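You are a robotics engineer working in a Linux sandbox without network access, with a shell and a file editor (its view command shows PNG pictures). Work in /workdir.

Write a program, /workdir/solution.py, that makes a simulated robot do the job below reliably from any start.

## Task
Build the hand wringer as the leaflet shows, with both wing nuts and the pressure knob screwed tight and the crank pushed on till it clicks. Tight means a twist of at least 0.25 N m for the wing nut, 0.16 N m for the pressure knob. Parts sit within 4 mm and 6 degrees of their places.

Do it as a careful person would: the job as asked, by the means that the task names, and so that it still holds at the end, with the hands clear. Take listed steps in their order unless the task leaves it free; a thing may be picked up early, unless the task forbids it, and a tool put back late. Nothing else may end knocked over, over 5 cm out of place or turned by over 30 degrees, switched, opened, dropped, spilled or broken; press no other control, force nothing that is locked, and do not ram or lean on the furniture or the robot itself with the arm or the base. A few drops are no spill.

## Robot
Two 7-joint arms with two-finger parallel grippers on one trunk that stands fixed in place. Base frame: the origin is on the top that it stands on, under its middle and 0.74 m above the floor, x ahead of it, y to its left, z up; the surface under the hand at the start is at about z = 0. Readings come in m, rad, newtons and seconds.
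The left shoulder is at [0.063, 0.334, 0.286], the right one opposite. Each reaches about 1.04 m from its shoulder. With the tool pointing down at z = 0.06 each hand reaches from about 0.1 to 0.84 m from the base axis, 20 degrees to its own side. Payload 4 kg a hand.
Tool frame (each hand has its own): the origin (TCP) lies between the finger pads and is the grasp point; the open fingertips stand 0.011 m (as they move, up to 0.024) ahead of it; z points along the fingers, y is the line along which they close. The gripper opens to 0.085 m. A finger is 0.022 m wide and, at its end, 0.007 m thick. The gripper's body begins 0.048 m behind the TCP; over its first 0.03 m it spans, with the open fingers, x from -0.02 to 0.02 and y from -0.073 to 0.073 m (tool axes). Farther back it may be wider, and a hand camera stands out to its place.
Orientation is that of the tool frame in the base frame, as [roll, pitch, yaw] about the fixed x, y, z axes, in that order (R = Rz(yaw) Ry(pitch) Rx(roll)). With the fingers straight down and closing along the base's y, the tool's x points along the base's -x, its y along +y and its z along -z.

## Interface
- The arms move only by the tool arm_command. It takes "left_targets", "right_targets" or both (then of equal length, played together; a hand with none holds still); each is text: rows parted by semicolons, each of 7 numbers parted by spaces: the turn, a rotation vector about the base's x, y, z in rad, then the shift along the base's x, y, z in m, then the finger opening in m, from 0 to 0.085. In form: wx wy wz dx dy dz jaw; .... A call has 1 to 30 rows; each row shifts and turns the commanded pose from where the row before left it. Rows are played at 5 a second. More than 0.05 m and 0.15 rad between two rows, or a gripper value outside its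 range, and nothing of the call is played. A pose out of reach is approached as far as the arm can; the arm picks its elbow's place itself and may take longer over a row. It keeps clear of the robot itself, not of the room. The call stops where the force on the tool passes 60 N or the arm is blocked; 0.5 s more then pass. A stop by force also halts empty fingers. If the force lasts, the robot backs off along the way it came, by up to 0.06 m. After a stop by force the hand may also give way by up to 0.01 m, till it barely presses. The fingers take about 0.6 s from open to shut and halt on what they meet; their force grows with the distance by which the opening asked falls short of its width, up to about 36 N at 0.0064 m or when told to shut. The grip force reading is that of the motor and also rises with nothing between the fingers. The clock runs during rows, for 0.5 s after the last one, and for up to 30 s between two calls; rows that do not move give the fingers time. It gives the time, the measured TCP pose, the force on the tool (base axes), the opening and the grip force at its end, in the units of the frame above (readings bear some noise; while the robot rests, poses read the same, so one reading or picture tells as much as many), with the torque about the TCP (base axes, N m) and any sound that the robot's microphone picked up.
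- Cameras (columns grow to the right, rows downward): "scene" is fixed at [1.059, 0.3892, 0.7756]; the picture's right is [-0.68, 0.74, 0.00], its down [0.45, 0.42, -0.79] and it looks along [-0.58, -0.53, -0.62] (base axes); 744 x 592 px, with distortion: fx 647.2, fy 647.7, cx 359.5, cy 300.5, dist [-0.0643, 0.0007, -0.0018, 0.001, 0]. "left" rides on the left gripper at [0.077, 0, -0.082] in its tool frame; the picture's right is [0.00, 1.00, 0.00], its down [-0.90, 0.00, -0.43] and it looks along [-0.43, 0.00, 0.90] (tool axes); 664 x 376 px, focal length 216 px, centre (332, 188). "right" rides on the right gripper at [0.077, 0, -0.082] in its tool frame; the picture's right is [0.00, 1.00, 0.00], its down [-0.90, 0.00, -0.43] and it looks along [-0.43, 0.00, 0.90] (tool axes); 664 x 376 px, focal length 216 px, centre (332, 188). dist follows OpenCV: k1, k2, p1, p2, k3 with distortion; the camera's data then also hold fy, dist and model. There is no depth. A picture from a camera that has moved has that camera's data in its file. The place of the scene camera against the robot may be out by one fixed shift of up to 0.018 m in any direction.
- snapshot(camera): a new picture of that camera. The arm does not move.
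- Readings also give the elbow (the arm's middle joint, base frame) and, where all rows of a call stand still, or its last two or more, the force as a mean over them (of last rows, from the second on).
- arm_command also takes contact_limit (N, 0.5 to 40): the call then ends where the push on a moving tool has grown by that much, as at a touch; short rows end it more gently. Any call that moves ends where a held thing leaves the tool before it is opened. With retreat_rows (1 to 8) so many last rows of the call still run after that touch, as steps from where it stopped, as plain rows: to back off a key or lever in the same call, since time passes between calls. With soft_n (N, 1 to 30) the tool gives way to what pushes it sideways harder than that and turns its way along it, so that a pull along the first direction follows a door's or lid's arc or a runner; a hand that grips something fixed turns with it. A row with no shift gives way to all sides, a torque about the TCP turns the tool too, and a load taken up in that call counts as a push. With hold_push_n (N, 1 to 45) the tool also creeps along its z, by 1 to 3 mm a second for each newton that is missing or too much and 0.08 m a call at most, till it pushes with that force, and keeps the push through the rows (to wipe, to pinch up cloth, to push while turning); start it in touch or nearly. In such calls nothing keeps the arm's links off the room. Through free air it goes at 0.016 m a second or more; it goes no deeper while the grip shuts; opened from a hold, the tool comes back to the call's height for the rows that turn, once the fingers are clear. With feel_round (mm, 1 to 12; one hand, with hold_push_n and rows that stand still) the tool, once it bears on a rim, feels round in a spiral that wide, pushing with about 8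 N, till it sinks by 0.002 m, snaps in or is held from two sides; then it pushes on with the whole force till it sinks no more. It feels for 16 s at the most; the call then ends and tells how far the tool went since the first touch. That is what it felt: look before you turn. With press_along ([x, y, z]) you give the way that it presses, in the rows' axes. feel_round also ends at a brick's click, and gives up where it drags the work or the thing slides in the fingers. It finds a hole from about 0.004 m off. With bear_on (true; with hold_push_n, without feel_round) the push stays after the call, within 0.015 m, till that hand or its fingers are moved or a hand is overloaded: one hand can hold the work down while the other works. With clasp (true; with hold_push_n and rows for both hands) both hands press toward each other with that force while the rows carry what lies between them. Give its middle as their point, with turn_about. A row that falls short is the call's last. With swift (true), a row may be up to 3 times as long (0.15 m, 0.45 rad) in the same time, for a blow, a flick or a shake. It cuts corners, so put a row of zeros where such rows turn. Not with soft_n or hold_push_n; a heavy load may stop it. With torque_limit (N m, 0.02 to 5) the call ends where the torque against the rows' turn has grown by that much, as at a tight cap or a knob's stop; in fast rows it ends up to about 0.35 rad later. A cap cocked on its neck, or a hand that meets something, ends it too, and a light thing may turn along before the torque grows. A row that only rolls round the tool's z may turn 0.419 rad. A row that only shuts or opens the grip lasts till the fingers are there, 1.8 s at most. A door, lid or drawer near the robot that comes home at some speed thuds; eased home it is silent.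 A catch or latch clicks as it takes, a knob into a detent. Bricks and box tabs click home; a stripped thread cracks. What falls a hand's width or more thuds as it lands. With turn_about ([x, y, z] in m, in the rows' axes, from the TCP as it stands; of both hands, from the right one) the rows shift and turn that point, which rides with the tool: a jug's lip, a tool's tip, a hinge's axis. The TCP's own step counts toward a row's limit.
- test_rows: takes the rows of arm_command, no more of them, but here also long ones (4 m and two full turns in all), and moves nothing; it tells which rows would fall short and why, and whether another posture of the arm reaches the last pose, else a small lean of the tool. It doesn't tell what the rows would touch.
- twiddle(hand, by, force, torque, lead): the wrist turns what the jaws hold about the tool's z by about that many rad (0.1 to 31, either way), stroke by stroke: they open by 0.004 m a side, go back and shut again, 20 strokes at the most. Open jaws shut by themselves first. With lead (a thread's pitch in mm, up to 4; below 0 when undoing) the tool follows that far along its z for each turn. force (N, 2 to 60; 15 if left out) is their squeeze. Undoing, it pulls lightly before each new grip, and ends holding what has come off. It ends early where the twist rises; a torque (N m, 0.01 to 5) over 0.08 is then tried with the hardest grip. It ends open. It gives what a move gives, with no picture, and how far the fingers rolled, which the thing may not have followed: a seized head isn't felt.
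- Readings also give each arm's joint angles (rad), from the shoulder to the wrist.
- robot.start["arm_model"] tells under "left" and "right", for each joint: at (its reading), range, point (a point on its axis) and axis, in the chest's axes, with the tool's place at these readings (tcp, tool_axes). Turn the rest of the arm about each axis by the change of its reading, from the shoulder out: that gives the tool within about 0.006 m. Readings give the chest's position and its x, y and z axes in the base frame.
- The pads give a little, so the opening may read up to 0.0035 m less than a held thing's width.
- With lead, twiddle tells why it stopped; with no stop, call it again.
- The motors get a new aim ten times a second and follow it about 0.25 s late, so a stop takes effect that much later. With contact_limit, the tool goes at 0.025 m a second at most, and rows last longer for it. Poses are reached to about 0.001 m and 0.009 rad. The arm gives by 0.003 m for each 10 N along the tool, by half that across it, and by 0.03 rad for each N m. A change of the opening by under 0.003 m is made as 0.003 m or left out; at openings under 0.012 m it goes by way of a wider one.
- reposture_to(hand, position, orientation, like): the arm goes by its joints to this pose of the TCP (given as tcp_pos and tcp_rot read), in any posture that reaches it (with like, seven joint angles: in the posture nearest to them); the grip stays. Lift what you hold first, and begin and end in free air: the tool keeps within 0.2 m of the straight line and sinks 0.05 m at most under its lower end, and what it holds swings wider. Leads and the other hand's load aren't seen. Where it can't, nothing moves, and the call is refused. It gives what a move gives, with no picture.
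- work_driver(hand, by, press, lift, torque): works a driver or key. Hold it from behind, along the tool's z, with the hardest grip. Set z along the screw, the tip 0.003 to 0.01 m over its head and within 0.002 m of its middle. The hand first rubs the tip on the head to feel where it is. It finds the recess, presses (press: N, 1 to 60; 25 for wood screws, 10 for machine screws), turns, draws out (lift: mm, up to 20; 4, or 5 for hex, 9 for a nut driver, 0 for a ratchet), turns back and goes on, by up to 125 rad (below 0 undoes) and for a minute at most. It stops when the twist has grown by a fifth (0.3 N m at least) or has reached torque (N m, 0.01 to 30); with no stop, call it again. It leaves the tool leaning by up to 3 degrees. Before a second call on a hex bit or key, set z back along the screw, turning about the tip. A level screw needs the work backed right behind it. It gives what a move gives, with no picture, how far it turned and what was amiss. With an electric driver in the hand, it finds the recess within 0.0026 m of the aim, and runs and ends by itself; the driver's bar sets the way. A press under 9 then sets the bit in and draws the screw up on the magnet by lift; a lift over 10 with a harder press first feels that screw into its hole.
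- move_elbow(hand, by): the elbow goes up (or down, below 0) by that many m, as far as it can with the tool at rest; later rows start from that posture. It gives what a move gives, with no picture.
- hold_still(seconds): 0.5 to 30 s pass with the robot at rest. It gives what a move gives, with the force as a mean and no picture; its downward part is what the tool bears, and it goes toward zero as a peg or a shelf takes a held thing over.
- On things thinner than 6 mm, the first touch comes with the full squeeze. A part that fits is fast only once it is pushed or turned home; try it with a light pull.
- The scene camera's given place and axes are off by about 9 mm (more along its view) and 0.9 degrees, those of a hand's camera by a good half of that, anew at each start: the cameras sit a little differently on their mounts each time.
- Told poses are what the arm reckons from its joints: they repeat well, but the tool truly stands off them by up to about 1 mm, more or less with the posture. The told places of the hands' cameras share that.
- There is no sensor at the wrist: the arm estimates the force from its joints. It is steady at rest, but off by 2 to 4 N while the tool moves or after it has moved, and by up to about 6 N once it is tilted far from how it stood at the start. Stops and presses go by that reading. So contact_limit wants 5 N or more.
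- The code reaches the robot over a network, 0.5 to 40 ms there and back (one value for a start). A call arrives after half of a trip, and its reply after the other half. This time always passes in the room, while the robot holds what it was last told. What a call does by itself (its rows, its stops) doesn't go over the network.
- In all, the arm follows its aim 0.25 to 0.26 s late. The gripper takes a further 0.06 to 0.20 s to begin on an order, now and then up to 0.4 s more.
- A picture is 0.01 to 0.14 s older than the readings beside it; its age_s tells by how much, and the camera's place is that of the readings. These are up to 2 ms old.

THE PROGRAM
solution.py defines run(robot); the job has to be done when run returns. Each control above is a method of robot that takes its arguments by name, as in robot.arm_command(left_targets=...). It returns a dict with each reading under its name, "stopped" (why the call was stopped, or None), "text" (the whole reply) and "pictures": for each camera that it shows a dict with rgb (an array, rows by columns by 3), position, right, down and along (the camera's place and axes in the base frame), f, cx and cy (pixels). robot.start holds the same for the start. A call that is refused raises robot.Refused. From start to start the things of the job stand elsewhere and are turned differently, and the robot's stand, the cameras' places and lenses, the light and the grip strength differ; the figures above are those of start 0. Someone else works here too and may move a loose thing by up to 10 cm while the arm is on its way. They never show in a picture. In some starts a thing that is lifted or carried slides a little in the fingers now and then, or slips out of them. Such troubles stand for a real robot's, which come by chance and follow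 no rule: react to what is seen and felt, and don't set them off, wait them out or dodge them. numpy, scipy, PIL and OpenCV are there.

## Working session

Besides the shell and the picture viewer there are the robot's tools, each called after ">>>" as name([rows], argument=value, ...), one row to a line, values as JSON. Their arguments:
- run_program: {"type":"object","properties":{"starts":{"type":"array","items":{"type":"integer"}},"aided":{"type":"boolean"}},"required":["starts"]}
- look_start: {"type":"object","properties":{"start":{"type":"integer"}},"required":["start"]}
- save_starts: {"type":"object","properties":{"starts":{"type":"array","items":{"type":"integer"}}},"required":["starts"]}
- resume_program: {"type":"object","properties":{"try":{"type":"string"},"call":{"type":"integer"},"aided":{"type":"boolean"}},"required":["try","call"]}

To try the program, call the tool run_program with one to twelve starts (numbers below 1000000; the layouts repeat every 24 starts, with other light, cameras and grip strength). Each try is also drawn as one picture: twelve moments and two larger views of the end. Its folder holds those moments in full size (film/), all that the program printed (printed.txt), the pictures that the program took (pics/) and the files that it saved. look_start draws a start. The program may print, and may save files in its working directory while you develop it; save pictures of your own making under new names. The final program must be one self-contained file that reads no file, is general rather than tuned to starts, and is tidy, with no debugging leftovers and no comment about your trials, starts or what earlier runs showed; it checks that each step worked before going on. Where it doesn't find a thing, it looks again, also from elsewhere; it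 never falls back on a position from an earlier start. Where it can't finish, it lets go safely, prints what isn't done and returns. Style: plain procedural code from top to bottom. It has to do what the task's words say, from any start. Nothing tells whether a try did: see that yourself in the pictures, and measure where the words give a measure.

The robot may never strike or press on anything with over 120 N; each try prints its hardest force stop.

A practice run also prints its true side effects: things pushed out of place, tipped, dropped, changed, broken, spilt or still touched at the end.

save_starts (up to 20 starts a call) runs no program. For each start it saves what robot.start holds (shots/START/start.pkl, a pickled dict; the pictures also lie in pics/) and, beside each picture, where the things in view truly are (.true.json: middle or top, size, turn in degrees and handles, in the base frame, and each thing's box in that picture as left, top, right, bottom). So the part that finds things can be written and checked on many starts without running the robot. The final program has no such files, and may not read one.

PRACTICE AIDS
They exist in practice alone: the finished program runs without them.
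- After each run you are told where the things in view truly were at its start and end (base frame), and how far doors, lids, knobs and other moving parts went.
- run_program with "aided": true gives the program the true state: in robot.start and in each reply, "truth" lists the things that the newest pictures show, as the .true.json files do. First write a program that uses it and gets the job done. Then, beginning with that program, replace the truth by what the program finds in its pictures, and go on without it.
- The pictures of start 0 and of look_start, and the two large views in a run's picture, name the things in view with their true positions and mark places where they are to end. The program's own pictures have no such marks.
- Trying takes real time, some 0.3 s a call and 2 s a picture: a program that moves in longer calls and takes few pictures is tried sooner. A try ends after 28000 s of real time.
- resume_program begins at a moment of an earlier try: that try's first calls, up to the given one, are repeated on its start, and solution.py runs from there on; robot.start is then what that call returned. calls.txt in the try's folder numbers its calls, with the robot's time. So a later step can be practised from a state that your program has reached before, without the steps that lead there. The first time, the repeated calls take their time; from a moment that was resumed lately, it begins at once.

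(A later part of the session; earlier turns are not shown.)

```bash
cd /workdir && ls && cat build.sh && wc -l src/* && cat src/a_head.py
```

```text
build.sh
c0.py
dev.py
e1.py
e2.py
e3.py
f1.pkl
f1.py
f2.pkl
f2.py
f3.pkl
f3.py
f4.pkl
f4.py
f5.py
fit0.py
geo.py
lib0.py
m_frame.py
m_parts.py
mont.py
old_head.py
pics
runs
shots
solution.py
src
start0
t1.py
t2.py
t3.py
t4.py
t5.py
t6.py
tr.py
v
zoom.py
#!/bin/bash
cd /workdir
if [ "$1" = final ]; then cat src/[a-y]_*.py | grep -v '# DEV$' > solution.py; else cat src/*.py > solution.py; fi
python3 -c "import ast;ast.parse(open('solution.py').read())" && wc -l solution.py
  299 src/a_head.py
  239 src/b_motion.py
  334 src/c_sight.py
  236 src/d_survey.py
  246 src/e_plan.py
    9 src/y_run.py
   16 src/z_dev.py
 1379 total
"""Builds the hand wringer in the order of its leaflet.

Every part has a model made of convex pieces. The hand cameras are calibrated on the wringer's frame, parts are
found by matching their models to the pictures, and grips are chosen by checking reach and room with the same models.
Lengths are in metres, but in the tables of shapes, which are in millimetres. Poses are 4 x 4 matrices.
The wringer's own axes: x to the front (feed board), y along the rollers to the crank, z up.
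"""
import functools
import itertools

import cv2
import numpy as np
from scipy.spatial import ConvexHull
from scipy.spatial.transform import Rotation

MM = 0.001
X, Y, Z = np.eye(3)
HANDS = ("right", "left")
STATE = {}


# ---------------------------------------------------------------- poses

def unit(v):
    return np.asarray(v, float) / np.linalg.norm(v, axis=-1, keepdims=True)


def pose(place=(0, 0, 0), axes=np.eye(3)):
    T = np.eye(4)
    T[:3, :3], T[:3, 3] = axes, place
    return T


def shift(x=0.0, y=0.0, z=0.0):
    return pose((x, y, z))


def nudge(v):
    """The pose made of a shift v[:3] and a rotation vector v[3:]."""
    return pose(v[:3], cv2.Rodrigues(np.array(v[3:], float))[0])


def turn(axis, degrees):
    return nudge([0, 0, 0, *np.radians(degrees) * unit(axis)])


def turn_onto(a, b):
    """The shortest turn that brings direction a onto direction b."""
    return pose(axes=Rotation.align_vectors([b], [a])[0].as_matrix())


def about(point, motion):
    """A motion carried out about a point instead of the origin."""
    return pose(point) @ motion @ pose(-np.asarray(point))


def inv(T):
    return pose(-T[:3, :3].T @ T[:3, 3], T[:3, :3].T)


def apply(T, points):
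    return np.asarray(points) @ T[:3, :3].T + T[:3, 3]


def rotvec(T):
    return Rotation.from_matrix(T[:3, :3]).as_rotvec()


def distance(A, B):
    return np.linalg.norm(A[:3, 3] - B[:3, 3])


def angle(A, B):
    return np.degrees(np.arccos(np.clip((np.sum(A[:3, :3] * B[:3, :3]) - 1) / 2, -1, 1)))


def between(u, v):
    return np.degrees(np.arccos(np.clip(np.dot(u, v), -1, 1)))


def blend(A, B, share):
    return nudge(share * np.r_[B[:3, 3] - A[:3, 3], 0, 0, 0]) @ about(
        A[:3, 3], nudge(share * np.r_[0, 0, 0, rotvec(B @ inv(A))])) @ A


DOWN = turn(Y, 180)


# ---------------------------------------------------------------- shapes

def box(x0, x1, y0, y1, z0, z1):
    return np.array(list(itertools.product((x0, x1), (y0, y1), (z0, z1))), float)


def prism(outline, y0, y1):
    """An outline in x and z, drawn out along y."""
    return np.array([(x, y, z) for x, z in outline for y in (y0, y1)], float)


def lathe(profile, x=0.0, y=0.0, sides=20):
    """A profile of (radius, z), turned about an upright axis through x, y."""
    a = np.arange(sides) * 2 * np.pi / sides
    return np.array([(x + r * c, y + r * s, z) for r, z in profile for c, s in zip(np.cos(a), np.sin(a))])


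def along_y(points):
    return points[:, [0, 2, 1]]


def make_shape(pieces, holes=(), spacing=2.0):
    """Faces and edge samples of (colour, points) pieces; holes are the (middle, normal, radius) of rims on them."""
    planes, corners, rows = [], [], []
    for number, (_, points) in enumerate(pieces):
        hull = ConvexHull(points)
        planes.append(hull.equations[np.unique(hull.equations.round(4), axis=0, return_index=True)[1]])
        corners.append(points[hull.vertices] * MM)
        for face, neighbours in enumerate(hull.neighbors):
            for k, other in enumerate(neighbours):
                n1, n2 = hull.equations[face, :3], hull.equations[other, :3]
                if other > face and n1 @ n2 < 0.99995:
                    a, b = points[np.delete(hull.simplices[face], k)]
                    length = np.linalg.norm(b - a)
                    count = max(1, round(length / spacing))
                    rows += [(*a + (b - a) * (i + 0.5) / count, *(b - a) / length, *n1, *n2, length / count, number)
                             for i in range(count)]
    rows = np.array(rows)
    seam = np.zeros(len(rows), bool)
    for a, b in ((rows[:, 6:9], rows[:, 9:12]), (rows[:, 9:12], rows[:, 6:9])):
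        onward = rows[:, :3] + 0.1 * unit(b - a * np.sum(a * b, 1, keepdims=True)) - 0.02 * a
        for number, faces in enumerate(planes):
            seam |= ((onward @ faces[:, :3].T + faces[:, 3]).max(1) < 0) & (rows[:, 13] != number)
    rows = list(rows[~seam])
    for middle, normal, radius in holes:
        u = unit(np.cross(normal, (0.6, 0.8, 0.1)))
        v = np.cross(normal, u)
        for c, s in ((np.cos(a), np.sin(a)) for a in np.arange(16) * np.pi / 8):
            rows.append((*middle + radius * (c * u + s * v), *c * v - s * u, *normal, *normal, radius * np.pi / 8, -1))
    rows = np.array(rows)
    every = np.vstack(corners)
    return {"at": rows[:, :3] * MM, "tangent": rows[:, 3:6], "n1": rows[:, 6:9], "n2": rows[:, 9:12],
            "length": rows[:, 12] * MM, "sharp": (np.sum(rows[:, 6:9] * rows[:, 9:12], 1) < 0.85) | (rows[:, 13] < 0),
            "piece": rows[:, 13].astype(int), "planes": [faces * (1, 1, 1, MM) for faces in planes],
            "corners": corners, "colours": [colour for colour, _ in pieces], "points": every,
            "bounds": [(c.min(0), c.max(0)) for c in corners], "middle": (every.min(0) + every.max(0)) / 2,
            "radius": np.linalg.norm(np.ptp(every, axis=0)) / 2,
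            "holes": [(np.array(middle) * MM, normal, radius * MM) for middle, normal, radius in holes]}


def frame_shape():
    pillar = np.vstack([box(6.8, 29, 103.1, 121.1, 55.6, 159.5), box(8.8, 27, 105.1, 119.1, 159.5, 164.7)])
    post = [("green", prism([(-44.5, 15), (44.5, 15), (29, 55.6), (-29, 55.6)], 103.1, 121.1)),
            ("green", pillar), ("green", pillar * (-1, 1, 1)),
            ("green", prism([(29, 51.5), (75.7, 73.8), (75.7, 80.7), (29, 80.7)], 103.1, 121.1)),
            ("steel", lathe([(4, 80.7), (4, 92.4), (2.5, 95.8)], 56, 112, 12))]
    pieces = [("brown", box(-59.5, 84.5, -137.2, 137.2, 0, 15.1))]
    for side in (1, -1):
        pieces += [(colour, points * (1, side, 1)) for colour, points in post]
        pieces += [("steel", lathe([(4, 164.7), (4, 191.5), (3, 193.7)], -19 * side, 112 * side, 12)),
                   ("brown", box(30.3 * side, 34.6 * side, -70.2, 70.2, 15.1, 19.3))]
    return make_shape(pieces, spacing=3)


def bearing_shape(colour, notch_up):
    cheek = prism([(6.3, 0), (18.5, 0), (18.5, 26), (8.8, 26), (6.3, 21.7)], 9.9, 14.8)
    pieces = [box(-6.3, 6.3, -14.8, 14.8, 0, 14.5)] + [cheek * (x, y, 1) for x in (1, -1) for y in (1, -1)]
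    return make_shape([(colour, p if notch_up else p * (1, 1, -1) + (0, 0, 26)) for p in pieces], spacing=1.5)


def roller_shape(colour, with_crank_end):
    pieces = [(colour, lathe([(18, -93), (20, -91), (20, 91), (18, 93)], sides=28)),
              ("steel", lathe([(11, -95.5), (11, 95.5)])),
              ("steel", lathe([(6, -130), (6, 163 if with_crank_end else 130)]))]
    if with_crank_end:
        pieces.append(("steel", lathe([(10, 142), (10, 148)])))
    return make_shape([(c, along_y(p)) for c, p in pieces], spacing=4)


def spring_shape():
    bow = [(y, 15.6 * (1 - (y / 101) ** 2)) for y in np.linspace(-101, 101, 10)]
    pieces = [np.array([(x, y, z + up) for x in (-12, 12) for y, z in bow[i:i + 2] for up in (0, 3.8)])
              for i in range(9)]
    pieces += [box(-5.7, 5.7, 101 * side, 124 * side, 0, 3.8) for side in (1, -1)]
    return make_shape([("slate", p) for p in pieces], spacing=3)


def pan_shape():
    rim = [(x * (23.8 + 5 * np.cos(a)), y * (94.8 + 5 * np.sin(a)), z) for x in (1, -1) for y in (1, -1)
           for a in np.linspace(0, np.pi / 2, 3) for z in (0, 21.7)]
    return make_shape([("steel", np.array(rim))], spacing=3)


WING = prism([(7.5, 1.5), (9.5, 1.5), (19, 14.3), (18, 21.2), (12, 21.2), (7.1, 11.3)], -2, 2)
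SHAPES = {
    "frame": frame_shape(),
    "leaflet": make_shape([("paper", prism([(0, 0), (-150, 260), (-150, 0)], -217.5, 217.5))], spacing=8),
    "roller rest": make_shape([("wood", box(-75, 75, -72, 72, 0, 16))], spacing=5),
    "drip pan": pan_shape(),
    "lower bearing": bearing_shape("black", True),
    "upper bearing": bearing_shape("red", False),
    "lower roller": roller_shape("cream", True),
    "upper roller": roller_shape("blue", False),
    "leaf spring": spring_shape(),
    "top bar": make_shape([("green", box(-28, 28, -128, 128, 0, 12)), ("brass", lathe([(13, 12), (13, 20)]))],
                          [((-19, 112, 12), Z, 5), ((19, -112, 12), Z, 5), ((0, 0, 20), Z, 4.8)], 3),
    "washer": make_shape([("steel", lathe([(11.1, 0), (11.1, 2.5)]))], [((0, 0, 2.5), Z, 4.5)], 1.5),
    "wing nut": make_shape([("brass", lathe([(9, 0), (9, 11.3)])), ("brass", WING), ("brass", WING * (-1, 1, 1))],
                           [((0, 0, 11.3), Z, 4.2), ((0, 0, 0), -Z, 4.2)], 1.5),
    "pressure knob": make_shape([("steel", lathe([(3, 0), (4, 2), (4, 25.3)], sides=12)),
                                 ("black", lathe([(8, 25.3), (8, 35)])),
                                 ("black", lathe([(17, 35), (17, 48), (14, 50)]))], spacing=1.5),
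    "feed board": make_shape([("wood", box(-22, 22, -128, 128, 0, 10.7))],
                             [((0, 112, 10.7), Z, 5), ((0, -112, 10.7), Z, 5)], 3),
    "crank": make_shape([("green", along_y(lathe([(12.5, 0), (12.5, 19), (10.5, 21)]))),
                         ("green", box(-6.3, 6.3, 0.6, 6.8, -61.5, -10)),
                         ("wood", along_y(lathe([(6, 6.8), (9.5, 31), (9.2, 62), (5.5, 68)], 0, -55)))],
                        [((0, 0, 0), -Y, 7.5)], 1.5),
    "rack": make_shape([("wood", box(-29, 29, -89.3, 89.3, 0, 6.3)), ("wood", lathe([(11, 6.3), (11, 34.4)], 0, 58.1)),
                        ("wood", box(-21.4, 21.4, -65.9, -58.7, 6.3, 15.7)),
                        ("wood", box(-21.4, 21.4, -11.6, -4.4, 6.3, 15.7))], [((0, 58.1, 34.4), Z, 4.9)]),
}
# The ways each kind can lie: which of its own directions points down, and the turn after which it looks the same.
BEARING_RESTS = [(-Z, 180), (Z, 180), (X, 360), (Y, 360)]
RESTS = {
    "frame": [(-Z, 360)], "leaflet": [(-Z, 180)], "rack": [(-Z, 360)], "drip pan": [(-Z, 180)], "feed board": [(-Z, 180)],
    "lower bearing": BEARING_RESTS, "upper bearing": BEARING_RESTS, "washer": [(-Z, 1)],
    "lower roller": [(-Z, 360)], "upper roller": [(-Z, 180)], "top bar": [(-Z, 180)],
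    "leaf spring": [(-Z, 180), (X, 360)],
    "wing nut": [(-Z, 180), (Z, 180), (unit((0, 1, 0.1)), 360)],
    "pressure knob": [(X, 360), (Z, 1), (unit((1, 0, -0.39)), 360)],
    "crank": [(X, 360), (-X, 360), (-Y, 360)],
}
# The height at which a kind's outline is sought when it lies on the top.
LEVELS = {"frame": 0.015, "leaflet": 0.0, "rack": 0.006, "drip pan": 0.018, "feed board": 0.01, "lower bearing": 0.015,
          "upper bearing": 0.015, "washer": 0.018, "lower roller": 0.026, "upper roller": 0.026, "top bar": 0.011,
          "leaf spring": 0.012, "wing nut": 0.01, "pressure knob": 0.02, "crank": 0.013}
# The heights at which the rack and the roller rest hold their parts.
FLOORS = {"washer": 0.0157, "lower roller": 0.006, "upper roller": 0.006}


def fingertip(opening):
    """How far the fingertips stand ahead of the TCP: they swing forward as they close."""
    return np.sqrt(0.0575 ** 2 - (opening / 2 - 0.0055) ** 2) - 0.033


@functools.cache
def hand_shape(opening_mm, count):
    """So many pieces of the hand, in its tool frame: first the fingers, then the palm, the camera and the wrist."""
    half, tip = opening_mm / 2, fingertip(opening_mm * MM) / MM
    pad = box(-11, 11, half, half + 7, tip - 37.5, tip)
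    back = box(-11, 11, half + 3, half + 13, tip - 39, tip - 6)
    elbow = -68 - 0.25 * opening_mm
    outer = np.vstack([box(-13.5, 13.5, half + 1, half + 22, tip - 45, tip - 38),
                       box(-13.5, 13.5, half + 20, half + 32, tip - 56, tip - 46),
                       box(-13.5, 13.5, 52, 64 + opening_mm / 12, elbow - 10, elbow + 3)])
    inner = np.vstack([box(-19.5, 19.5, half + 1, half + 13, tip - 52, tip - 41), box(-19.5, 19.5, 6, 20, -92, -82)])
    pieces = [p * (1, side, 1) for p in (pad, back, outer, inner) for side in (1, -1)]
    pieces += [np.vstack([box(-15, 15, -20, 20, -50, -47), box(-19, 19, -42, 42, -90, -70)]),
               lathe([(34, -88), (38, -100), (38, -160)], sides=10), box(-56, -30, -20, 20, -128, -75),
               prism([(62, -86), (84, -76), (98, -105), (40, -130), (36, -115)], -22, 22),
               lathe([(47, -160), (47, -330)], sides=10), box(40, 88, -46, 46, -208, -158)]
    return make_shape([("hand", p) for p in pieces[:count]], spacing=5)


def hand_model(opening, whole=True):
    return hand_shape(round(min(max(float(opening), 0), 0.085) / MM), 14 if whole else 9)


def depth_in(shape, points, reach):
    """The least distance of the points from the shape (below zero inside it), or reach if they are all farther."""
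    least = reach
    for faces, (low, high) in zip(shape["planes"], shape["bounds"]):
        near = points[np.all((points > low - least.clip(0)) & (points < high + least.clip(0)), 1)]
        if len(near):
            least = min(least, (near @ faces[:, :3].T + faces[:, 3]).max(1).min())
    return least


def clearance(a, A, b, B, reach=0.02):
    """The room between two shapes at the poses A and B, up to reach."""
    reach = np.float64(reach)
    if np.linalg.norm(apply(A, a["middle"]) - apply(B, b["middle"])) > a["radius"] + b["radius"] + reach:
        return reach
    a_in_b = inv(B) @ A
    return depth_in(a, apply(inv(a_in_b), b["at"]), depth_in(b, apply(a_in_b, a["at"]), reach))


def hidden(shape, points, eye):
    """Which of the points the shape hides from the eye, all in the shape's frame."""
    out = np.zeros(len(points), bool)
    for faces in shape["planes"]:
        start = points @ faces[:, :3].T + faces[:, 3] + 0.05 * MM
        rate = faces[:, :3] @ eye + faces[:, 3] + 0.05 * MM - start
        crossing = -start / np.where(np.abs(rate) < 1e-12, 1e-12, rate)
        out |= np.where(rate < 0, crossing, 0).max(1).clip(0) < np.where(rate >= 0, crossing, 1).min(1).clip(None, 1)
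    return out


def lowest(shape, T):
    return apply(T, shape["points"])[:, 2].min()
```

```bash
cd /workdir && cat src/b_motion.py
```

```text
# ---------------------------------------------------------------- the arms

def order(name, **arguments):
    reply = getattr(STATE["robot"], name)(**arguments)
    if "left_tcp_pos" in reply:
        STATE["reading"] = reply
    log(name, {k: v for k, v in arguments.items() if "targets" not in k and k not in ("like", "orientation", "position")}, reply.get("clock"), reply["stopped"] or "")  # DEV
    return reply


def reading(hand, name):
    return np.array(STATE["reading"][f"{hand}_{name}"])


def tool(hand):
    """The tool's measured pose, brought into line with the places that its camera reports."""
    return pose(reading(hand, "tcp_pos") + STATE[hand]["bias"],
                Rotation.from_euler("xyz", reading(hand, "tcp_rot")).as_matrix())


def set_up_arm(hand):
    """Reads the arm as a ball shoulder, a hinge elbow and a ball wrist."""
    start = STATE["reading"]
    model = start["arm_model"][hand]
    shoulder, elbow, wrist, tcp = np.array([*model["point"][1::2], model["tcp"]])
    links = np.array([elbow - shoulder, wrist - elbow, tcp - wrist])
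    signs = np.ones(7)
    signs[::2] = np.sign(np.sum(np.vstack([Z, links]) * model["axis"][::2], 1))
    arm = STATE[hand] = {"shoulder": shoulder + start["chest position"], "lengths": np.linalg.norm(links, axis=1),
                         "signs": signs, "range": np.array(model["range"]), "flange": np.eye(3),
                         "bias": np.zeros(3), "jaw": 0.085, "held": None, "mount": np.eye(4)}
    arm["aim"] = tool(hand)
    arm["flange"] = forward(hand, model["at"])[0][:3, :3].T @ np.array(model["tool_axes"]).T


def forward(hand, joints):
    """The tool's pose at these joint angles, and the places of shoulder, elbow and wrist."""
    arm = STATE[hand]
    q = arm["signs"] * joints
    axes, places = np.eye(3), [arm["shoulder"]]
    for angles, length in zip(q[:6].reshape(3, 2), arm["lengths"]):
        axes = axes @ Rotation.from_euler("ZY", angles).as_matrix()
        places.append(places[-1] + length * axes[:, 2])
    return pose(places[3], axes @ turn(Z, np.degrees(q[6]))[:3, :3] @ arm["flange"]), np.array(places[:3])


def aim_link(axes, direction, bend):
    """The two joint angles that point a link along direction, and the link's axes then."""
    d = np.einsum("nji,nj->ni", axes, direction)
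    roll, pitch = np.arctan2(bend * d[:, 1], bend * d[:, 0]), bend * np.arccos(d[:, 2].clip(-1, 1))
    return roll, pitch, axes @ Rotation.from_euler("ZY", np.c_[roll, pitch]).as_matrix()


def postures(hand, T):
    """Joint angles that reach T with the elbow raised and the joints off their stops, each with its strain."""
    arm = STATE[hand]
    upper, fore, last = arm["lengths"]
    span = T[:3, 3] - last * T[:3, 2] - arm["shoulder"]
    far = np.linalg.norm(span)
    if not 0.265 < far < upper + fore - 0.012:
        return np.zeros((0, 7)), np.zeros(0)
    swivel, shoulder_bend, wrist_bend = np.array(list(
        itertools.product(np.radians(np.arange(-80, 81, 10)), (1, -1), (1, -1)))).T
    side = unit(np.cross(Z, span))
    ahead = (upper ** 2 - fore ** 2 + far ** 2) / (2 * far)
    elbow = ahead * span / far + np.sqrt(upper ** 2 - ahead ** 2) * (
        np.outer(np.cos(swivel), np.cross(span / far, side)) + np.outer(np.sin(swivel), side))
    q1, q2, axes = aim_link(np.tile(np.eye(3), (len(elbow), 1, 1)), elbow / upper, shoulder_bend)
    q3, q4, axes = aim_link(axes, (span - elbow) / fore, 1)
    q5, q6, axes = aim_link(axes, np.tile(T[:3, 2], (len(elbow), 1)), wrist_bend)
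    rest = np.einsum("nji,j->ni", axes, T[:3, :3] @ arm["flange"][0])
    q = np.c_[q1, q2, q3, q4, q5, q6, np.arctan2(rest[:, 1], rest[:, 0])] * arm["signs"]
    slack = np.minimum(q - arm["range"][:, 0], arm["range"][:, 1] - q)
    strain = (np.sum((0.45 - slack).clip(0) ** 2, 1) * 10 + swivel ** 2 + 0.3 * q[:, 2] ** 2 + 0.1 * q[:, 4] ** 2
              + 10 * (0.4 - np.abs(q6)).clip(0) ** 2)
    good = (slack.min(1) > 0.1) & (elbow[:, 2] > -0.02)
    return q[good], strain[good]


def posture(hand, T, near=None, pull=0.1):
    """The easiest posture that reaches T, drawn toward the joint angles near; None where there is none."""
    q, strain = postures(hand, T)
    if near is not None:
        strain = strain + pull * np.sum((q - near) ** 2, 1)
    return q[strain.argmin()] if len(q) else None


def arm_spine(hand, joints):
    """Points along the middle of the upper arm, the forearm and the wrist."""
    T, places = forward(hand, joints)
    places = np.vstack([places, apply(T, (0, 0, -0.12))])
    return np.vstack([np.linspace(a, b, 10) for a, b in zip(places, places[1:])])


def links_clear(hand, joints, other_joints=None):
    """Whether the links keep off the top, the tall things, the trunk and, where its joints are given, the other arm."""
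    spine = arm_spine(hand, joints)
    column = np.linspace(STATE[hand]["shoulder"] * (1, 1, 0), STATE[hand]["shoulder"], 8)
    trunk = [np.linspace((0, 0, 0), (0, 0, 0.9), 20), column * (1, -1, 1)]
    if other_joints is not None:
        trunk.append(arm_spine(other_hand(hand), other_joints))
    return (spine[:20, 2].min() > 0.065 and np.linalg.norm(spine[:, None] - np.vstack(trunk), axis=2).min() > 0.115
            and np.linalg.norm(spine[18:, None] - column, axis=2).min() > 0.125
            and all(depth_in(SHAPES[thing["kind"]], apply(inv(thing["at"]), spine[:20]), np.float64(0.07)) >= 0.07
                    for thing in STATE["things"] if thing["kind"] in ("frame", "leaflet")))


def other_hand(hand):
    return HANDS[1 - HANDS.index(hand)]


def loose_things(but=()):
    """The things whose places are known and that no hand holds."""
    but = [*but, *(STATE[hand]["held"]["thing"] for hand in HANDS if STATE[hand]["held"])]
    return [thing for thing in STATE["things"] if not thing.get("lost") and not any(thing is other for other in but)]


def is_clear(shape, T, margin, things):
    """Whether a shape at T keeps the margin from all these things."""
    points = apply(T, shape["points"])
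    low, high = points.min(0) - margin, points.max(0) + margin
    for thing in things:
        theirs = apply(thing["at"], SHAPES[thing["kind"]]["points"])
        if np.all(theirs.max(0) > low) and np.all(theirs.min(0) < high):
            if clearance(shape, T, SHAPES[thing["kind"]], thing["at"], margin) < margin:
                return False
    return True


def hand_and_load(hand):
    """The shapes that move with a hand, and their poses in its tool frame."""
    held = STATE[hand]["held"]
    if not held:
        return [(hand_model(STATE[hand]["jaw"]), np.eye(4))]
    return [(hand_model(held["width"]), np.eye(4)), (SHAPES[held["thing"]["kind"]], inv(held["at"]))]


def way_clear(hand, poses, margin, floor):
    """Whether the hand and what it holds keep the margin from everything and stay above the floor at these poses."""
    things, other = loose_things(), other_hand(hand)
    return all(lowest(shape, T @ offset) > floor and is_clear(shape, T @ offset, margin, things)
               and all(clearance(shape, T @ offset, theirs, tool(other) @ B, margin) >= margin
                       for theirs, B in hand_and_load(other))
               for T in poses for shape, offset in hand_and_load(hand))


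def line(A, B, step=0.02):
    count = int(max(distance(A, B) / step, angle(A, B) / 8)) + 1
    return [blend(A, B, (i + 1) / count) for i in range(count)]


def after_move(hand, reply, goal):
    """Notes where the hand is aimed now, and where what it holds has got to."""
    arm = STATE[hand]
    arrived = not reply["stopped"] and distance(tool(hand), goal) < 0.005 and angle(tool(hand), goal) < 2.5
    arm["aim"] = goal if arrived else tool(hand)
    log("   ", hand, "off", (tool(hand)[:3, 3] - goal[:3, 3]) / MM, "%.1f" % angle(tool(hand), goal), "q", reading(hand, "joint angles"), "F", reading(hand, "wrist_force"), "w %.1f" % (reading(hand, "grip_width") / MM))  # DEV
    for holder in HANDS:
        held = STATE[holder]["held"]
        if held:
            held["thing"]["at"] = STATE[holder]["aim"] @ inv(held["at"])
            if reading(holder, "grip_width") < held["width"] - 0.0055:
                held["thing"]["lost"], STATE[holder]["held"] = True, None
                raise RuntimeError(f"the {held['thing']['kind']} slipped out of the fingers")
    return arrived


def glide(hand, goal, step=0.03, **options):
    """Moves the tool along a straight line; tells whether it arrived."""
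    arm = STATE[hand]
    start = arm["aim"]
    count = min(int(max(distance(start, goal) / step, angle(start, goal) / 7)) + 1, 30)
    row = [*rotvec(goal @ inv(start)) / count, *(goal[:3, 3] - start[:3, 3]) / count, arm["jaw"]]
    rows = "; ".join([" ".join(f"{value:.6f}" for value in row)] * count)
    return after_move(hand, order("arm_command", **{f"{hand}_targets": rows}, **options), goal)


def set_jaw(hand, opening):
    STATE[hand]["jaw"] = float(np.clip(opening, 0, 0.085))
    glide(hand, STATE[hand]["aim"])
    return float(reading(hand, "grip_width"))


def swing(hand, joints, goal):
    """Moves by the joints to the posture that reaches goal, in stages; tells whether it arrived."""
    start = reading(hand, "joint angles")
    stages = int(np.abs((joints - start) * (1, 1, 1, 1, 1, 1, 0.4)).max() / 0.9) + 1
    for stage in range(1, stages + 1):
        like = start + (joints - start) * stage / stages
        T = goal if stage == stages else forward(hand, like)[0]
        try:
            reply = order("reposture_to", hand=hand, position=(T[:3, 3] - STATE[hand]["bias"]).tolist(), like=like.tolist(),
                          orientation=Rotation.from_matrix(T[:3, :3]).as_euler("xyz").tolist())
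        except STATE["robot"].Refused as refusal:
            log("refused", refusal)  # DEV
            return False
        if not after_move(hand, reply, T):
            return False
    return True


def swing_clear(hand, start, end):
    path = np.linspace(start, end, int(np.abs(end - start).max() / 0.07) + 3)[1:]
    return (all(links_clear(hand, q, reading(other_hand(hand), "joint angles")) for q in path[::2])
            and way_clear(hand, [forward(hand, q)[0] for q in path[::-1]], 0.02, STATE["floor"]))


def travel(hand, goal, joints=None):
    """Takes the hand to goal through free air, no higher than it needs to go."""
    arm = STATE[hand]
    joints = posture(hand, goal, reading(hand, "joint angles")) if joints is None else joints
    if joints is None:
        raise RuntimeError(f"the {hand} hand can't reach its goal")
    routes = sorted(itertools.product((0, 0.05, 0.1, 0.16, 0.23, 0.3), repeat=2), key=lambda r: sum(r) + max(r))
    for _ in range(3):
        now = reading(hand, "joint angles")
        for rise, fall in routes:
            up, over = shift(z=rise) @ arm["aim"], shift(z=fall) @ goal
            first = posture(hand, up, now, 100) if rise else now
            second = posture(hand, over, joints, 100) if fall else joints
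            if first is None or second is None or not swing_clear(hand, first, second):
                continue
            if way_clear(hand, line(arm["aim"], up)[1:] * (rise > 0) + line(over, goal) * (fall > 0), 0.001, 0):
                log("route", hand, rise, fall, goal[:3, 3])  # DEV
                if (not rise or glide(hand, up)) and swing(hand, second, over) and (not fall or glide(hand, goal)):
                    return
                routes.remove((rise, fall))
                break
    raise RuntimeError(f"the {hand} hand found no way to its goal")


def park(hand):
    """Draws the hand back to its own side, out of the other's way."""
    side = np.sign(STATE[hand]["shoulder"][1])
    goal = pose(STATE[hand]["shoulder"] * (1, 1, 0) + (0.22, 0.2 * side, 0.36)) @ turn(Z, -90 * side) @ DOWN
    if distance(STATE[hand]["aim"], goal) > 0.01:
        travel(hand, goal)
```

```bash
cd /workdir && cat src/c_sight.py
```

```text
# ---------------------------------------------------------------- pictures

CAMERA = shift(0.077, 0, -0.0815) @ turn(Y, -25.5) @ turn(Z, 90)
# Means and spreads of log(red / green), log(blue / green) and log(green), each less that of the wooden top.
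TONES = {
    "wood": ((0.0, 0.0, -0.05), (0.065, 0.07, 0.35)),
    "green": ((-0.46, 0.08, -0.75), (0.14, 0.09, 0.33)),
    "red": ((0.72, 0.07, -1.05), (0.18, 0.12, 0.42)),
    "black": ((-0.07, 0.18, -1.2), (0.08, 0.13, 0.38)),
    "brown": ((0.15, 0.08, -0.72), (0.07, 0.09, 0.3)),
    "brass": ((0.07, -0.42, -0.65), (0.12, 0.22, 0.5)),
    "slate": ((-0.21, 0.35, -0.95), (0.08, 0.11, 0.33)),
    "steel": ((-0.14, 0.26, -0.2), (0.07, 0.1, 0.42)),
    "blue": ((-0.3, 0.44, -0.5), (0.07, 0.08, 0.35)),
    "cream": ((-0.09, 0.15, 0.0), (0.04, 0.05, 0.33)),
    "paper": ((-0.14, 0.26, 0.2), (0.06, 0.09, 0.3)),
}


def read_picture(hand, shot):
    u, _, vt = np.linalg.svd(np.array([shot["right"], shot["down"], shot["along"]]).T)
    rgb = shot["rgb"].astype(np.float32)
    red, green, blue = cv2.split(np.log(rgb + 10))
    tones = cv2.merge([red - green, blue - green, green])
    coarse = cv2.blur(tones, (3, 3))[::4, ::4].reshape(-1, 3)
    wood = coarse[(coarse[:, 0] > 0) & (coarse[:, 0] < 0.4) & (coarse[:, 1] < -0.15) & (coarse[:, 2] > 4.6)]
    arm = STATE[hand]
    if len(wood) > 0.1 * len(coarse) or "wood" not in arm:
        arm["wood"] = np.median(wood if len(wood) else coarse, axis=0)
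    picture = {"hand": hand, "tool": pose(shot["position"], u @ vt) @ inv(CAMERA), "rgb": rgb,
               "tones": tones - arm["wood"],
               "lens": np.array([[shot["f"], 0, shot["cx"] - 0.5], [0, shot["f"], shot["cy"] - 0.5], [0, 0, 1]])}
    picture["hands"] = [(hand_model(reading(h, "grip_width"), h != hand), picture["tool"] if h == hand else tool(h))
                        for h in HANDS]
    return picture


def take_picture(hand):
    shot = order("snapshot", camera=hand)["pictures"][hand]
    picture = read_picture(hand, shot)
    keep_picture(hand, shot, picture)  # DEV
    arm = STATE[hand]
    change = 0.3 * (picture["tool"] - arm["aim"])[:3, 3]
    arm["bias"], arm["aim"] = arm["bias"] + change, pose(change) @ arm["aim"]
    return picture


def camera(picture):
    return picture["tool"] @ CAMERA @ STATE[picture["hand"]]["mount"]


def pixels(picture, points):
    """Where points, given in the camera's frame, fall in the picture."""
    return (points / np.maximum(points[:, 2:], 0.005)) @ picture["lens"][:2].T


def fill(canvas, points, value):
    outline = cv2.convexHull(np.round(points.clip(-5000, 5000) * 16).astype(np.int32))
    cv2.fillConvexPoly(canvas, outline, value, shift=4)


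def open_view(picture, blockers):
    """1 where neither a hand nor one of these things covers the top, else 0."""
    free = np.ones(picture["rgb"].shape[:2], np.float32)
    to_camera = inv(camera(picture))
    for shape, T in picture["hands"] + [(SHAPES[thing["kind"]], thing["at"]) for thing in blockers]:
        for corners in shape["corners"]:
            points = apply(to_camera @ T, corners)
            if points[:, 2].min() > 0.005:
                fill(free, pixels(picture, points), 0)
    return cv2.erode(free, np.ones((3, 3)))


# ---------------------------------------------------------------- matching shapes, seen from above

def colour_shares(tones, colours):
    """For each of these colours, how likely every cell is to show it."""
    odds = {colour: (1 + cv2.transform(np.square((tones - np.float32(mean)) / np.float32(spread)), np.ones((1, 3))) / 5)
            ** -4 / np.float32(np.prod(spread)) for colour, (mean, spread) in TONES.items()}
    rest = 0.25 * sum(odds.values()) + odds["wood"] + 0.01
    return {colour: odds[colour] / (0.75 * odds[colour] + rest - (colour == "wood") * odds["wood"]) for colour in colours}


def edge_field(image, faint):
    """Two maps that hold the edges' doubled angle; edges much stronger than faint count as one."""
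    image = cv2.GaussianBlur(image, (0, 0), 0.7)
    gx, gy = (cv2.Sobel(image, cv2.CV_32F, *way, scale=0.125).reshape(*image.shape[:2], -1) for way in ((1, 0), (0, 1)))
    power = np.sum(gx * gx + gy * gy, 2) + faint ** 2
    return {"cos": np.sum(gx * gx - gy * gy, 2) / power, "sin": np.sum(2 * gx * gy, 2) / power}


def ground_maps(picture, free, middle, half, cell, colours):
    """Colours and edges of the picture, laid on the level square of 2 half + 1 cells about middle."""
    size = 2 * half + 1
    C = camera(picture)
    step = cell / 2
    low = np.asarray(middle) - (size - 0.5) * step * np.array([1, 1, 0])
    plane = np.array([[step, 0, low[0]], [0, step, low[1]], [0, 0, low[2]], [0, 0, 1]])
    H = picture["lens"] @ inv(C)[:3] @ plane
    flat = cv2.warpPerspective(np.dstack([picture["tones"], free]), H, (2 * size, 2 * size),
                               flags=cv2.INTER_LINEAR | cv2.WARP_INVERSE_MAP)
    flat = cv2.resize(flat, (size, size), interpolation=cv2.INTER_AREA)
    cells = 2 * np.arange(size)
    ahead = H[2, 0] * cells + H[2, 1] * cells[:, None] + H[2, 2] > 0.02
    seen = cv2.erode(np.float32((flat[..., 3] > 0.99) & ahead), np.ones((3, 3)))
    tones = np.ascontiguousarray(flat[..., :3])
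    maps = colour_shares(tones, colours) | edge_field(tones, 0.04)
    if colours == {"wood"}:
        disc = cv2.getStructuringElement(cv2.MORPH_ELLIPSE, (2 * round(0.007 / cell) + 1,) * 2)
        dark = cv2.morphologyEx(tones[..., 2], cv2.MORPH_BLACKHAT, disc)
        maps["spot"] = (2.5 * (dark - 1.5 * cv2.GaussianBlur(dark, (0, 0), 0.008 / cell))).clip(0, 1)
    return {name: np.float32(values * seen) for name, values in maps.items()}, seen


def stencil(shape, T, eye, middle, cell):
    """What the shape at T adds to the ground maps of a camera at eye, as weights about middle."""
    def cast(points):
        points = apply(T, points)
        return (eye + (points - eye) * (eye[2] - middle[2]) / (eye[2] - points[:, 2:]).clip(0.02) - middle)[:, :2] / cell

    half = min(int(np.abs(cast(shape["points"])).max()) + 5, 150)
    names = list(dict.fromkeys(shape["colours"]))
    labels, sketch = np.zeros((2, 6 * half + 3, 6 * half + 3), np.uint8)
    local_eye = apply(inv(T), eye)
    for piece in np.argsort([-np.linalg.norm(corners.mean(0) - local_eye) for corners in shape["corners"]]):
        outline, name = 3 * (cast(shape["corners"][piece]) + half) + 1, shape["colours"][piece]
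        fill(labels, outline, names.index(name) + 1)
        fill(sketch, outline, names.index(name) + 1 + int(piece) * (name == "wood"))
    spots = np.zeros((2 * half + 1,) * 2, np.float32)
    for place, normal, radius in shape["holes"]:
        if normal @ unit(local_eye - place) > 0.5:
            spot = cast(place[None])[0] + half
            cv2.circle(sketch, np.round(3 * spot + 1).astype(int), round(3 * radius / cell), 9, -1)
            cv2.circle(spots, np.round(spot).astype(int), 1, 1, -1)

    def shrink(canvas):
        return cv2.resize(np.float32(canvas), spots.shape, interpolation=cv2.INTER_AREA)

    masks = {name: shrink(labels == i + 1) for i, name in enumerate(names)}
    weights = edge_field(shrink(sketch), 0.2)
    total = np.hypot(weights["cos"], weights["sin"]).sum() + 1e-6
    weights = {name: 1.5 * (values - cv2.GaussianBlur(values, (0, 0), 2.5)) / total for name, values in weights.items()}
    body = sum(masks.values())
    roots = {name: np.sqrt(mask.sum() + 1e-6) for name, mask in masks.items()}
    ring = cv2.dilate(body, np.ones((7, 7))) - cv2.dilate(body, np.ones((3, 3)))
    for name, mask in masks.items():
        share = roots[name] / sum(roots.values())
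        weights[name] = share * (mask / roots[name] ** 2 - (name != "wood") * ring / (ring.sum() + 1e-6))
    if names == ["wood"]:
        weights["wood"] *= 0.5
        weights["spot"] = 0.5 * spots / (spots.sum() + 1e-6)
    return weights, body / (body.sum() + 1e-6)


def correlate(values, weights, reach):
    """The weighted sums of a map, for every shift of the weights by up to reach cells from its middle."""
    keep = reach + len(weights) // 2
    spare = len(values) // 2 - keep
    values = values[spare:spare + 2 * keep + 1, spare:spare + 2 * keep + 1] if spare >= 0 else np.pad(values, -spare)
    return cv2.matchTemplate(values, np.float32(weights), cv2.TM_CCORR)


def resting(kind, down, place, yaw):
    """The pose of a thing that lies with this direction of its own pointing down, its middle over place."""
    shape = SHAPES[kind]
    T = turn(Z, yaw) @ (turn(X, 180) if down[2] == 1 else turn_onto(down, -Z)) @ pose(-shape["middle"])
    return shift(place[0], place[1], place[2] - lowest(shape, T)) @ T


def rest_poses(kind, place, floor, degrees):
    return [resting(kind, down, (place[0], place[1], floor), yaw) for down, period in RESTS[kind]
            for yaw in np.linspace(0, period, int(period / degrees) + 1, endpoint=False)]


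def sweep(kind, pictures, middle, reach, blockers, count):
    """The likeliest places of a kind within reach of middle, judged from all the pictures laid over each other."""
    shape = SHAPES[kind]
    cell = 0.002 if shape["radius"] < 0.14 and reach < 0.3 else 0.003
    middle = np.array([middle[0], middle[1], LEVELS[kind]])
    cells = int(reach / cell)
    half = cells + int(shape["radius"] / cell) + 6
    grid = np.arange(-half, half + 1) * cell
    sums, total = {}, 1e-3
    for picture in pictures:
        maps, seen = ground_maps(picture, open_view(picture, blockers), middle, half, cell, set(shape["colours"]))
        x, y, z = camera(picture)[:3, 3] - middle
        weight = np.float32(seen * (z * z / ((grid - x) ** 2 + (grid[:, None] - y) ** 2 + z * z)) ** 3)
        sums = {name: sums.get(name, 0) + values * weight for name, values in maps.items()}
        total = total + weight
    maps = {name: values / total for name, values in sums.items()}
    poses = rest_poses(kind, middle, 0, np.degrees(0.009 / shape["radius"]))
    best, which = np.full((2 * cells + 1,) * 2, -1.0, np.float32), np.zeros((2 * cells + 1,) * 2, int)
    for number, T in enumerate(poses):
        weights = stencil(shape, T, middle + 50 * Z, middle, cell)[0]
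        score = sum(correlate(maps[name], values, cells) for name, values in weights.items())
        which[score > best] = number
        best = np.maximum(best, score)
    places = []
    for _ in range(count):
        row, column = np.unravel_index(best.argmax(), best.shape)
        places.append(shift((column - cells) * cell, (row - cells) * cell) @ poses[which[row, column]])
        log("  sweep", kind, "%.2f" % best.max(), apply(places[-1], shape["middle"]))  # DEV
        cv2.circle(best, (int(column), int(row)), int(0.025 / cell), -1, -1)
    return places


def match(kind, poses, pictures, blockers, reach):
    """Slides each of the poses over the pictures by up to reach; gives (score, pose) pairs, the best first."""
    shape = SHAPES[kind]
    cell = float(np.clip(shape["radius"] / 40, 0.0012, 0.004))
    middle = apply(poses[0], shape["middle"])
    middle[2] = min(middle[2], LEVELS[kind]) if kind == "frame" else middle[2]
    cells = int(reach / cell)
    views = [(camera(picture)[:3, 3], *ground_maps(picture, open_view(picture, blockers), middle,
                                                   cells + int(1.7 * shape["radius"] / cell) + 8, cell,
                                                   set(shape["colours"]))) for picture in pictures]
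    found = []
    for T in poses:
        score, cover = 0, 0
        for eye, maps, seen in views:
            weights, body = stencil(shape, T, eye, middle, cell)
            score = score + sum(correlate(maps[name], values, cells) for name, values in weights.items())
            cover = cover + correlate(seen, body, cells)
        score = score / np.maximum(cover, 0.6 * len(views))
        row, column = np.unravel_index(score.argmax(), score.shape)
        found.append((float(score.max()), shift((column - cells) * cell, (row - cells) * cell) @ T))
    return sorted(found, key=lambda pair: -pair[0])


# ---------------------------------------------------------------- fitting edges

def visible_edges(picture, shape, T, C, blockers):
    """The edge samples of a shape at T that a camera at C sees."""
    eye = apply(inv(T), C[:3, 3])
    front = [np.sum((eye - shape["at"]) * shape[normal], 1) > 0 for normal in ("n1", "n2")]
    index = np.flatnonzero((front[0] != front[1]) | (front[0] & front[1] & shape["sharp"]))
    points = apply(inv(C) @ T, shape["at"][index])
    spot = pixels(picture, points)
    index = index[(points[:, 2] > 0.02) & np.all((spot > 4) & (spot < np.subtract(picture["rgb"].shape[1::-1], 5)), 1)]
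    for other, B in [(shape, T), *blockers]:
        points, eye = apply(inv(B) @ T, shape["at"][index]), apply(inv(B), C[:3, 3])
        if len(index) and np.linalg.norm(np.cross(unit(points - eye), other["middle"] - eye), axis=1).min() < other["radius"]:
            index = index[~hidden(other, points, eye)]
    return index


def trace_edges(picture, shape, T, C, blockers, radius):
    """Seeks the picture's edge across each visible sample: gives samples, spots found, normals, weights, lengths."""
    index = visible_edges(picture, shape, T, C, blockers)
    if not len(index):
        return np.zeros((0, 3)), np.zeros((0, 2)), np.zeros((0, 2)), np.zeros(0), np.zeros(0)
    points = shape["at"][index]
    spot = pixels(picture, apply(inv(C) @ T, points))
    along = pixels(picture, apply(inv(C) @ T, points + 1e-4 * shape["tangent"][index])) - spot
    length = np.minimum(np.linalg.norm(along, axis=1) * 1e4 * shape["length"][index], 4)
    along = unit(along + 1e-12)
    across = along[:, ::-1] * (-1, 1)
    steps = np.arange(-radius - 1, radius + 1.01, 0.5)
    profile = sum(cv2.remap(picture["rgb"], np.float32((spot + k * along)[:, None] + steps[:, None] * across[:, None]),
                            None, cv2.INTER_CUBIC, borderMode=cv2.BORDER_REPLICATE) for k in (-1, 0, 1)) / 3
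    slope, steps = np.linalg.norm(profile[:, 2:] - profile[:, :-2], axis=2), steps[1:-1]
    inner = slope[:, 1:-1]
    merit = np.minimum(inner, 40) * np.exp(-0.5 * (steps[1:-1] / (0.6 * radius)) ** 2) * (
        (inner >= slope[:, 2:]) & (inner > slope[:, :-2]))
    peak, rows = merit.argmax(1) + 1, np.arange(len(index))
    before, top, after = slope[rows, peak - 1], slope[rows, peak], slope[rows, peak + 1]
    offset = steps[peak] + (0.25 * (before - after) / np.minimum(before - 2 * top + after, -1e-6)).clip(-0.5, 0.5)
    strength = ((top - 5) / 20).clip(0, 1) * (merit.max(1) > 0)
    return points, spot + offset[:, None] * across, across, strength, length


def fit_edges(scene, spread, radii):
    """Finds the offsets, each expected within its spread, at which the shapes' edges lie on those of the pictures.

    scene(offsets) lists (picture, shape, its pose, the camera's pose, what may hide it). Gives the offsets, the share
    of the edges that were found, and the offsets' uncertainty.
    """
    spread = np.asarray(spread, float)
    x = np.zeros(len(spread))
    for radius in radii:
        traces = [trace_edges(*view, radius) for view in scene(x * spread)]

        def misses(values):
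            return np.concatenate([np.sum((pixels(picture, apply(inv(C) @ T, points)) - spots) * across, 1)
                                   for (picture, _, T, C, _), (points, spots, across, _, _)
                                   in zip(scene(values * spread), traces)])

        strength, length = (np.concatenate([trace[k] for trace in traces]) for k in (3, 4))
        start = misses(x)
        slopes = np.array([(misses(x + 0.01 * e) - start) / 0.01 for e in np.eye(len(x))]).T
        change = np.zeros(len(x))
        for _ in range(6):
            weight = strength * length / 3 / (1 + ((start + slopes @ change) / (0.35 * radius)) ** 2) ** 2
            weight = weight / (0.5 + 0.15 * radius) ** 2
            stiffness = slopes.T @ (slopes * weight[:, None]) + np.eye(len(x))
            change = -np.linalg.solve(stiffness, slopes.T @ (weight * start) + x)
        x = x + change
    found = np.sum(length * np.sqrt(strength) * np.exp(-0.5 * ((start + slopes @ change) / 0.6) ** 2))
    return x * spread, found / max(length.sum(), 30), np.sqrt(np.diag(np.linalg.inv(stiffness))) * spread


def models(things):
    return [(SHAPES[thing["kind"]], thing["at"]) for thing in things]


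def fit_pose(kind, T, pictures, blockers, spread=(0.004, 0.004, 0.004, 0.03, 0.03, 0.15), radii=(5, 3, 2, 1.5)):
    """Refines the pose of a thing at rest; gives the pose and the share of its edges that were found."""
    shape = SHAPES[kind]
    middle = apply(T, shape["middle"])

    def moved(offsets):
        return about(middle, nudge(offsets)) @ T

    views = [(picture, camera(picture), picture["hands"] + models(blockers)) for picture in pictures]
    offsets, share, _ = fit_edges(lambda x: [(p, shape, moved(x), C, hiding) for p, C, hiding in views], spread, radii)
    return moved(offsets), share


def calibrate(hand, pictures, frame):
    """Finds how the camera sits on the hand from pictures of the frame; gives the frame's pose for this hand."""
    arm = STATE[hand]
    mount = arm["mount"]

    def scene(x):
        T = frame @ nudge(x[6:])
        return [(p, SHAPES["frame"], T, p["tool"] @ CAMERA @ mount @ nudge(x[:6]), p["hands"]) for p in pictures]

    offsets, share, _ = fit_edges(scene, [0.006] * 3 + [0.012] * 3 + [0.01, 0.01, 0.001, 0.002, 0.002, 0.05],
                                  (12, 10, 8, 6, 5, 4, 3, 2, 1.5))
    arm["mount"] = mount @ nudge(offsets[:6])
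    log("calibrated", hand, offsets[:3] / MM, offsets[3:6], offsets[6:9] / MM, offsets[9:], share)  # DEV
    return frame @ nudge(offsets[6:]), share
```

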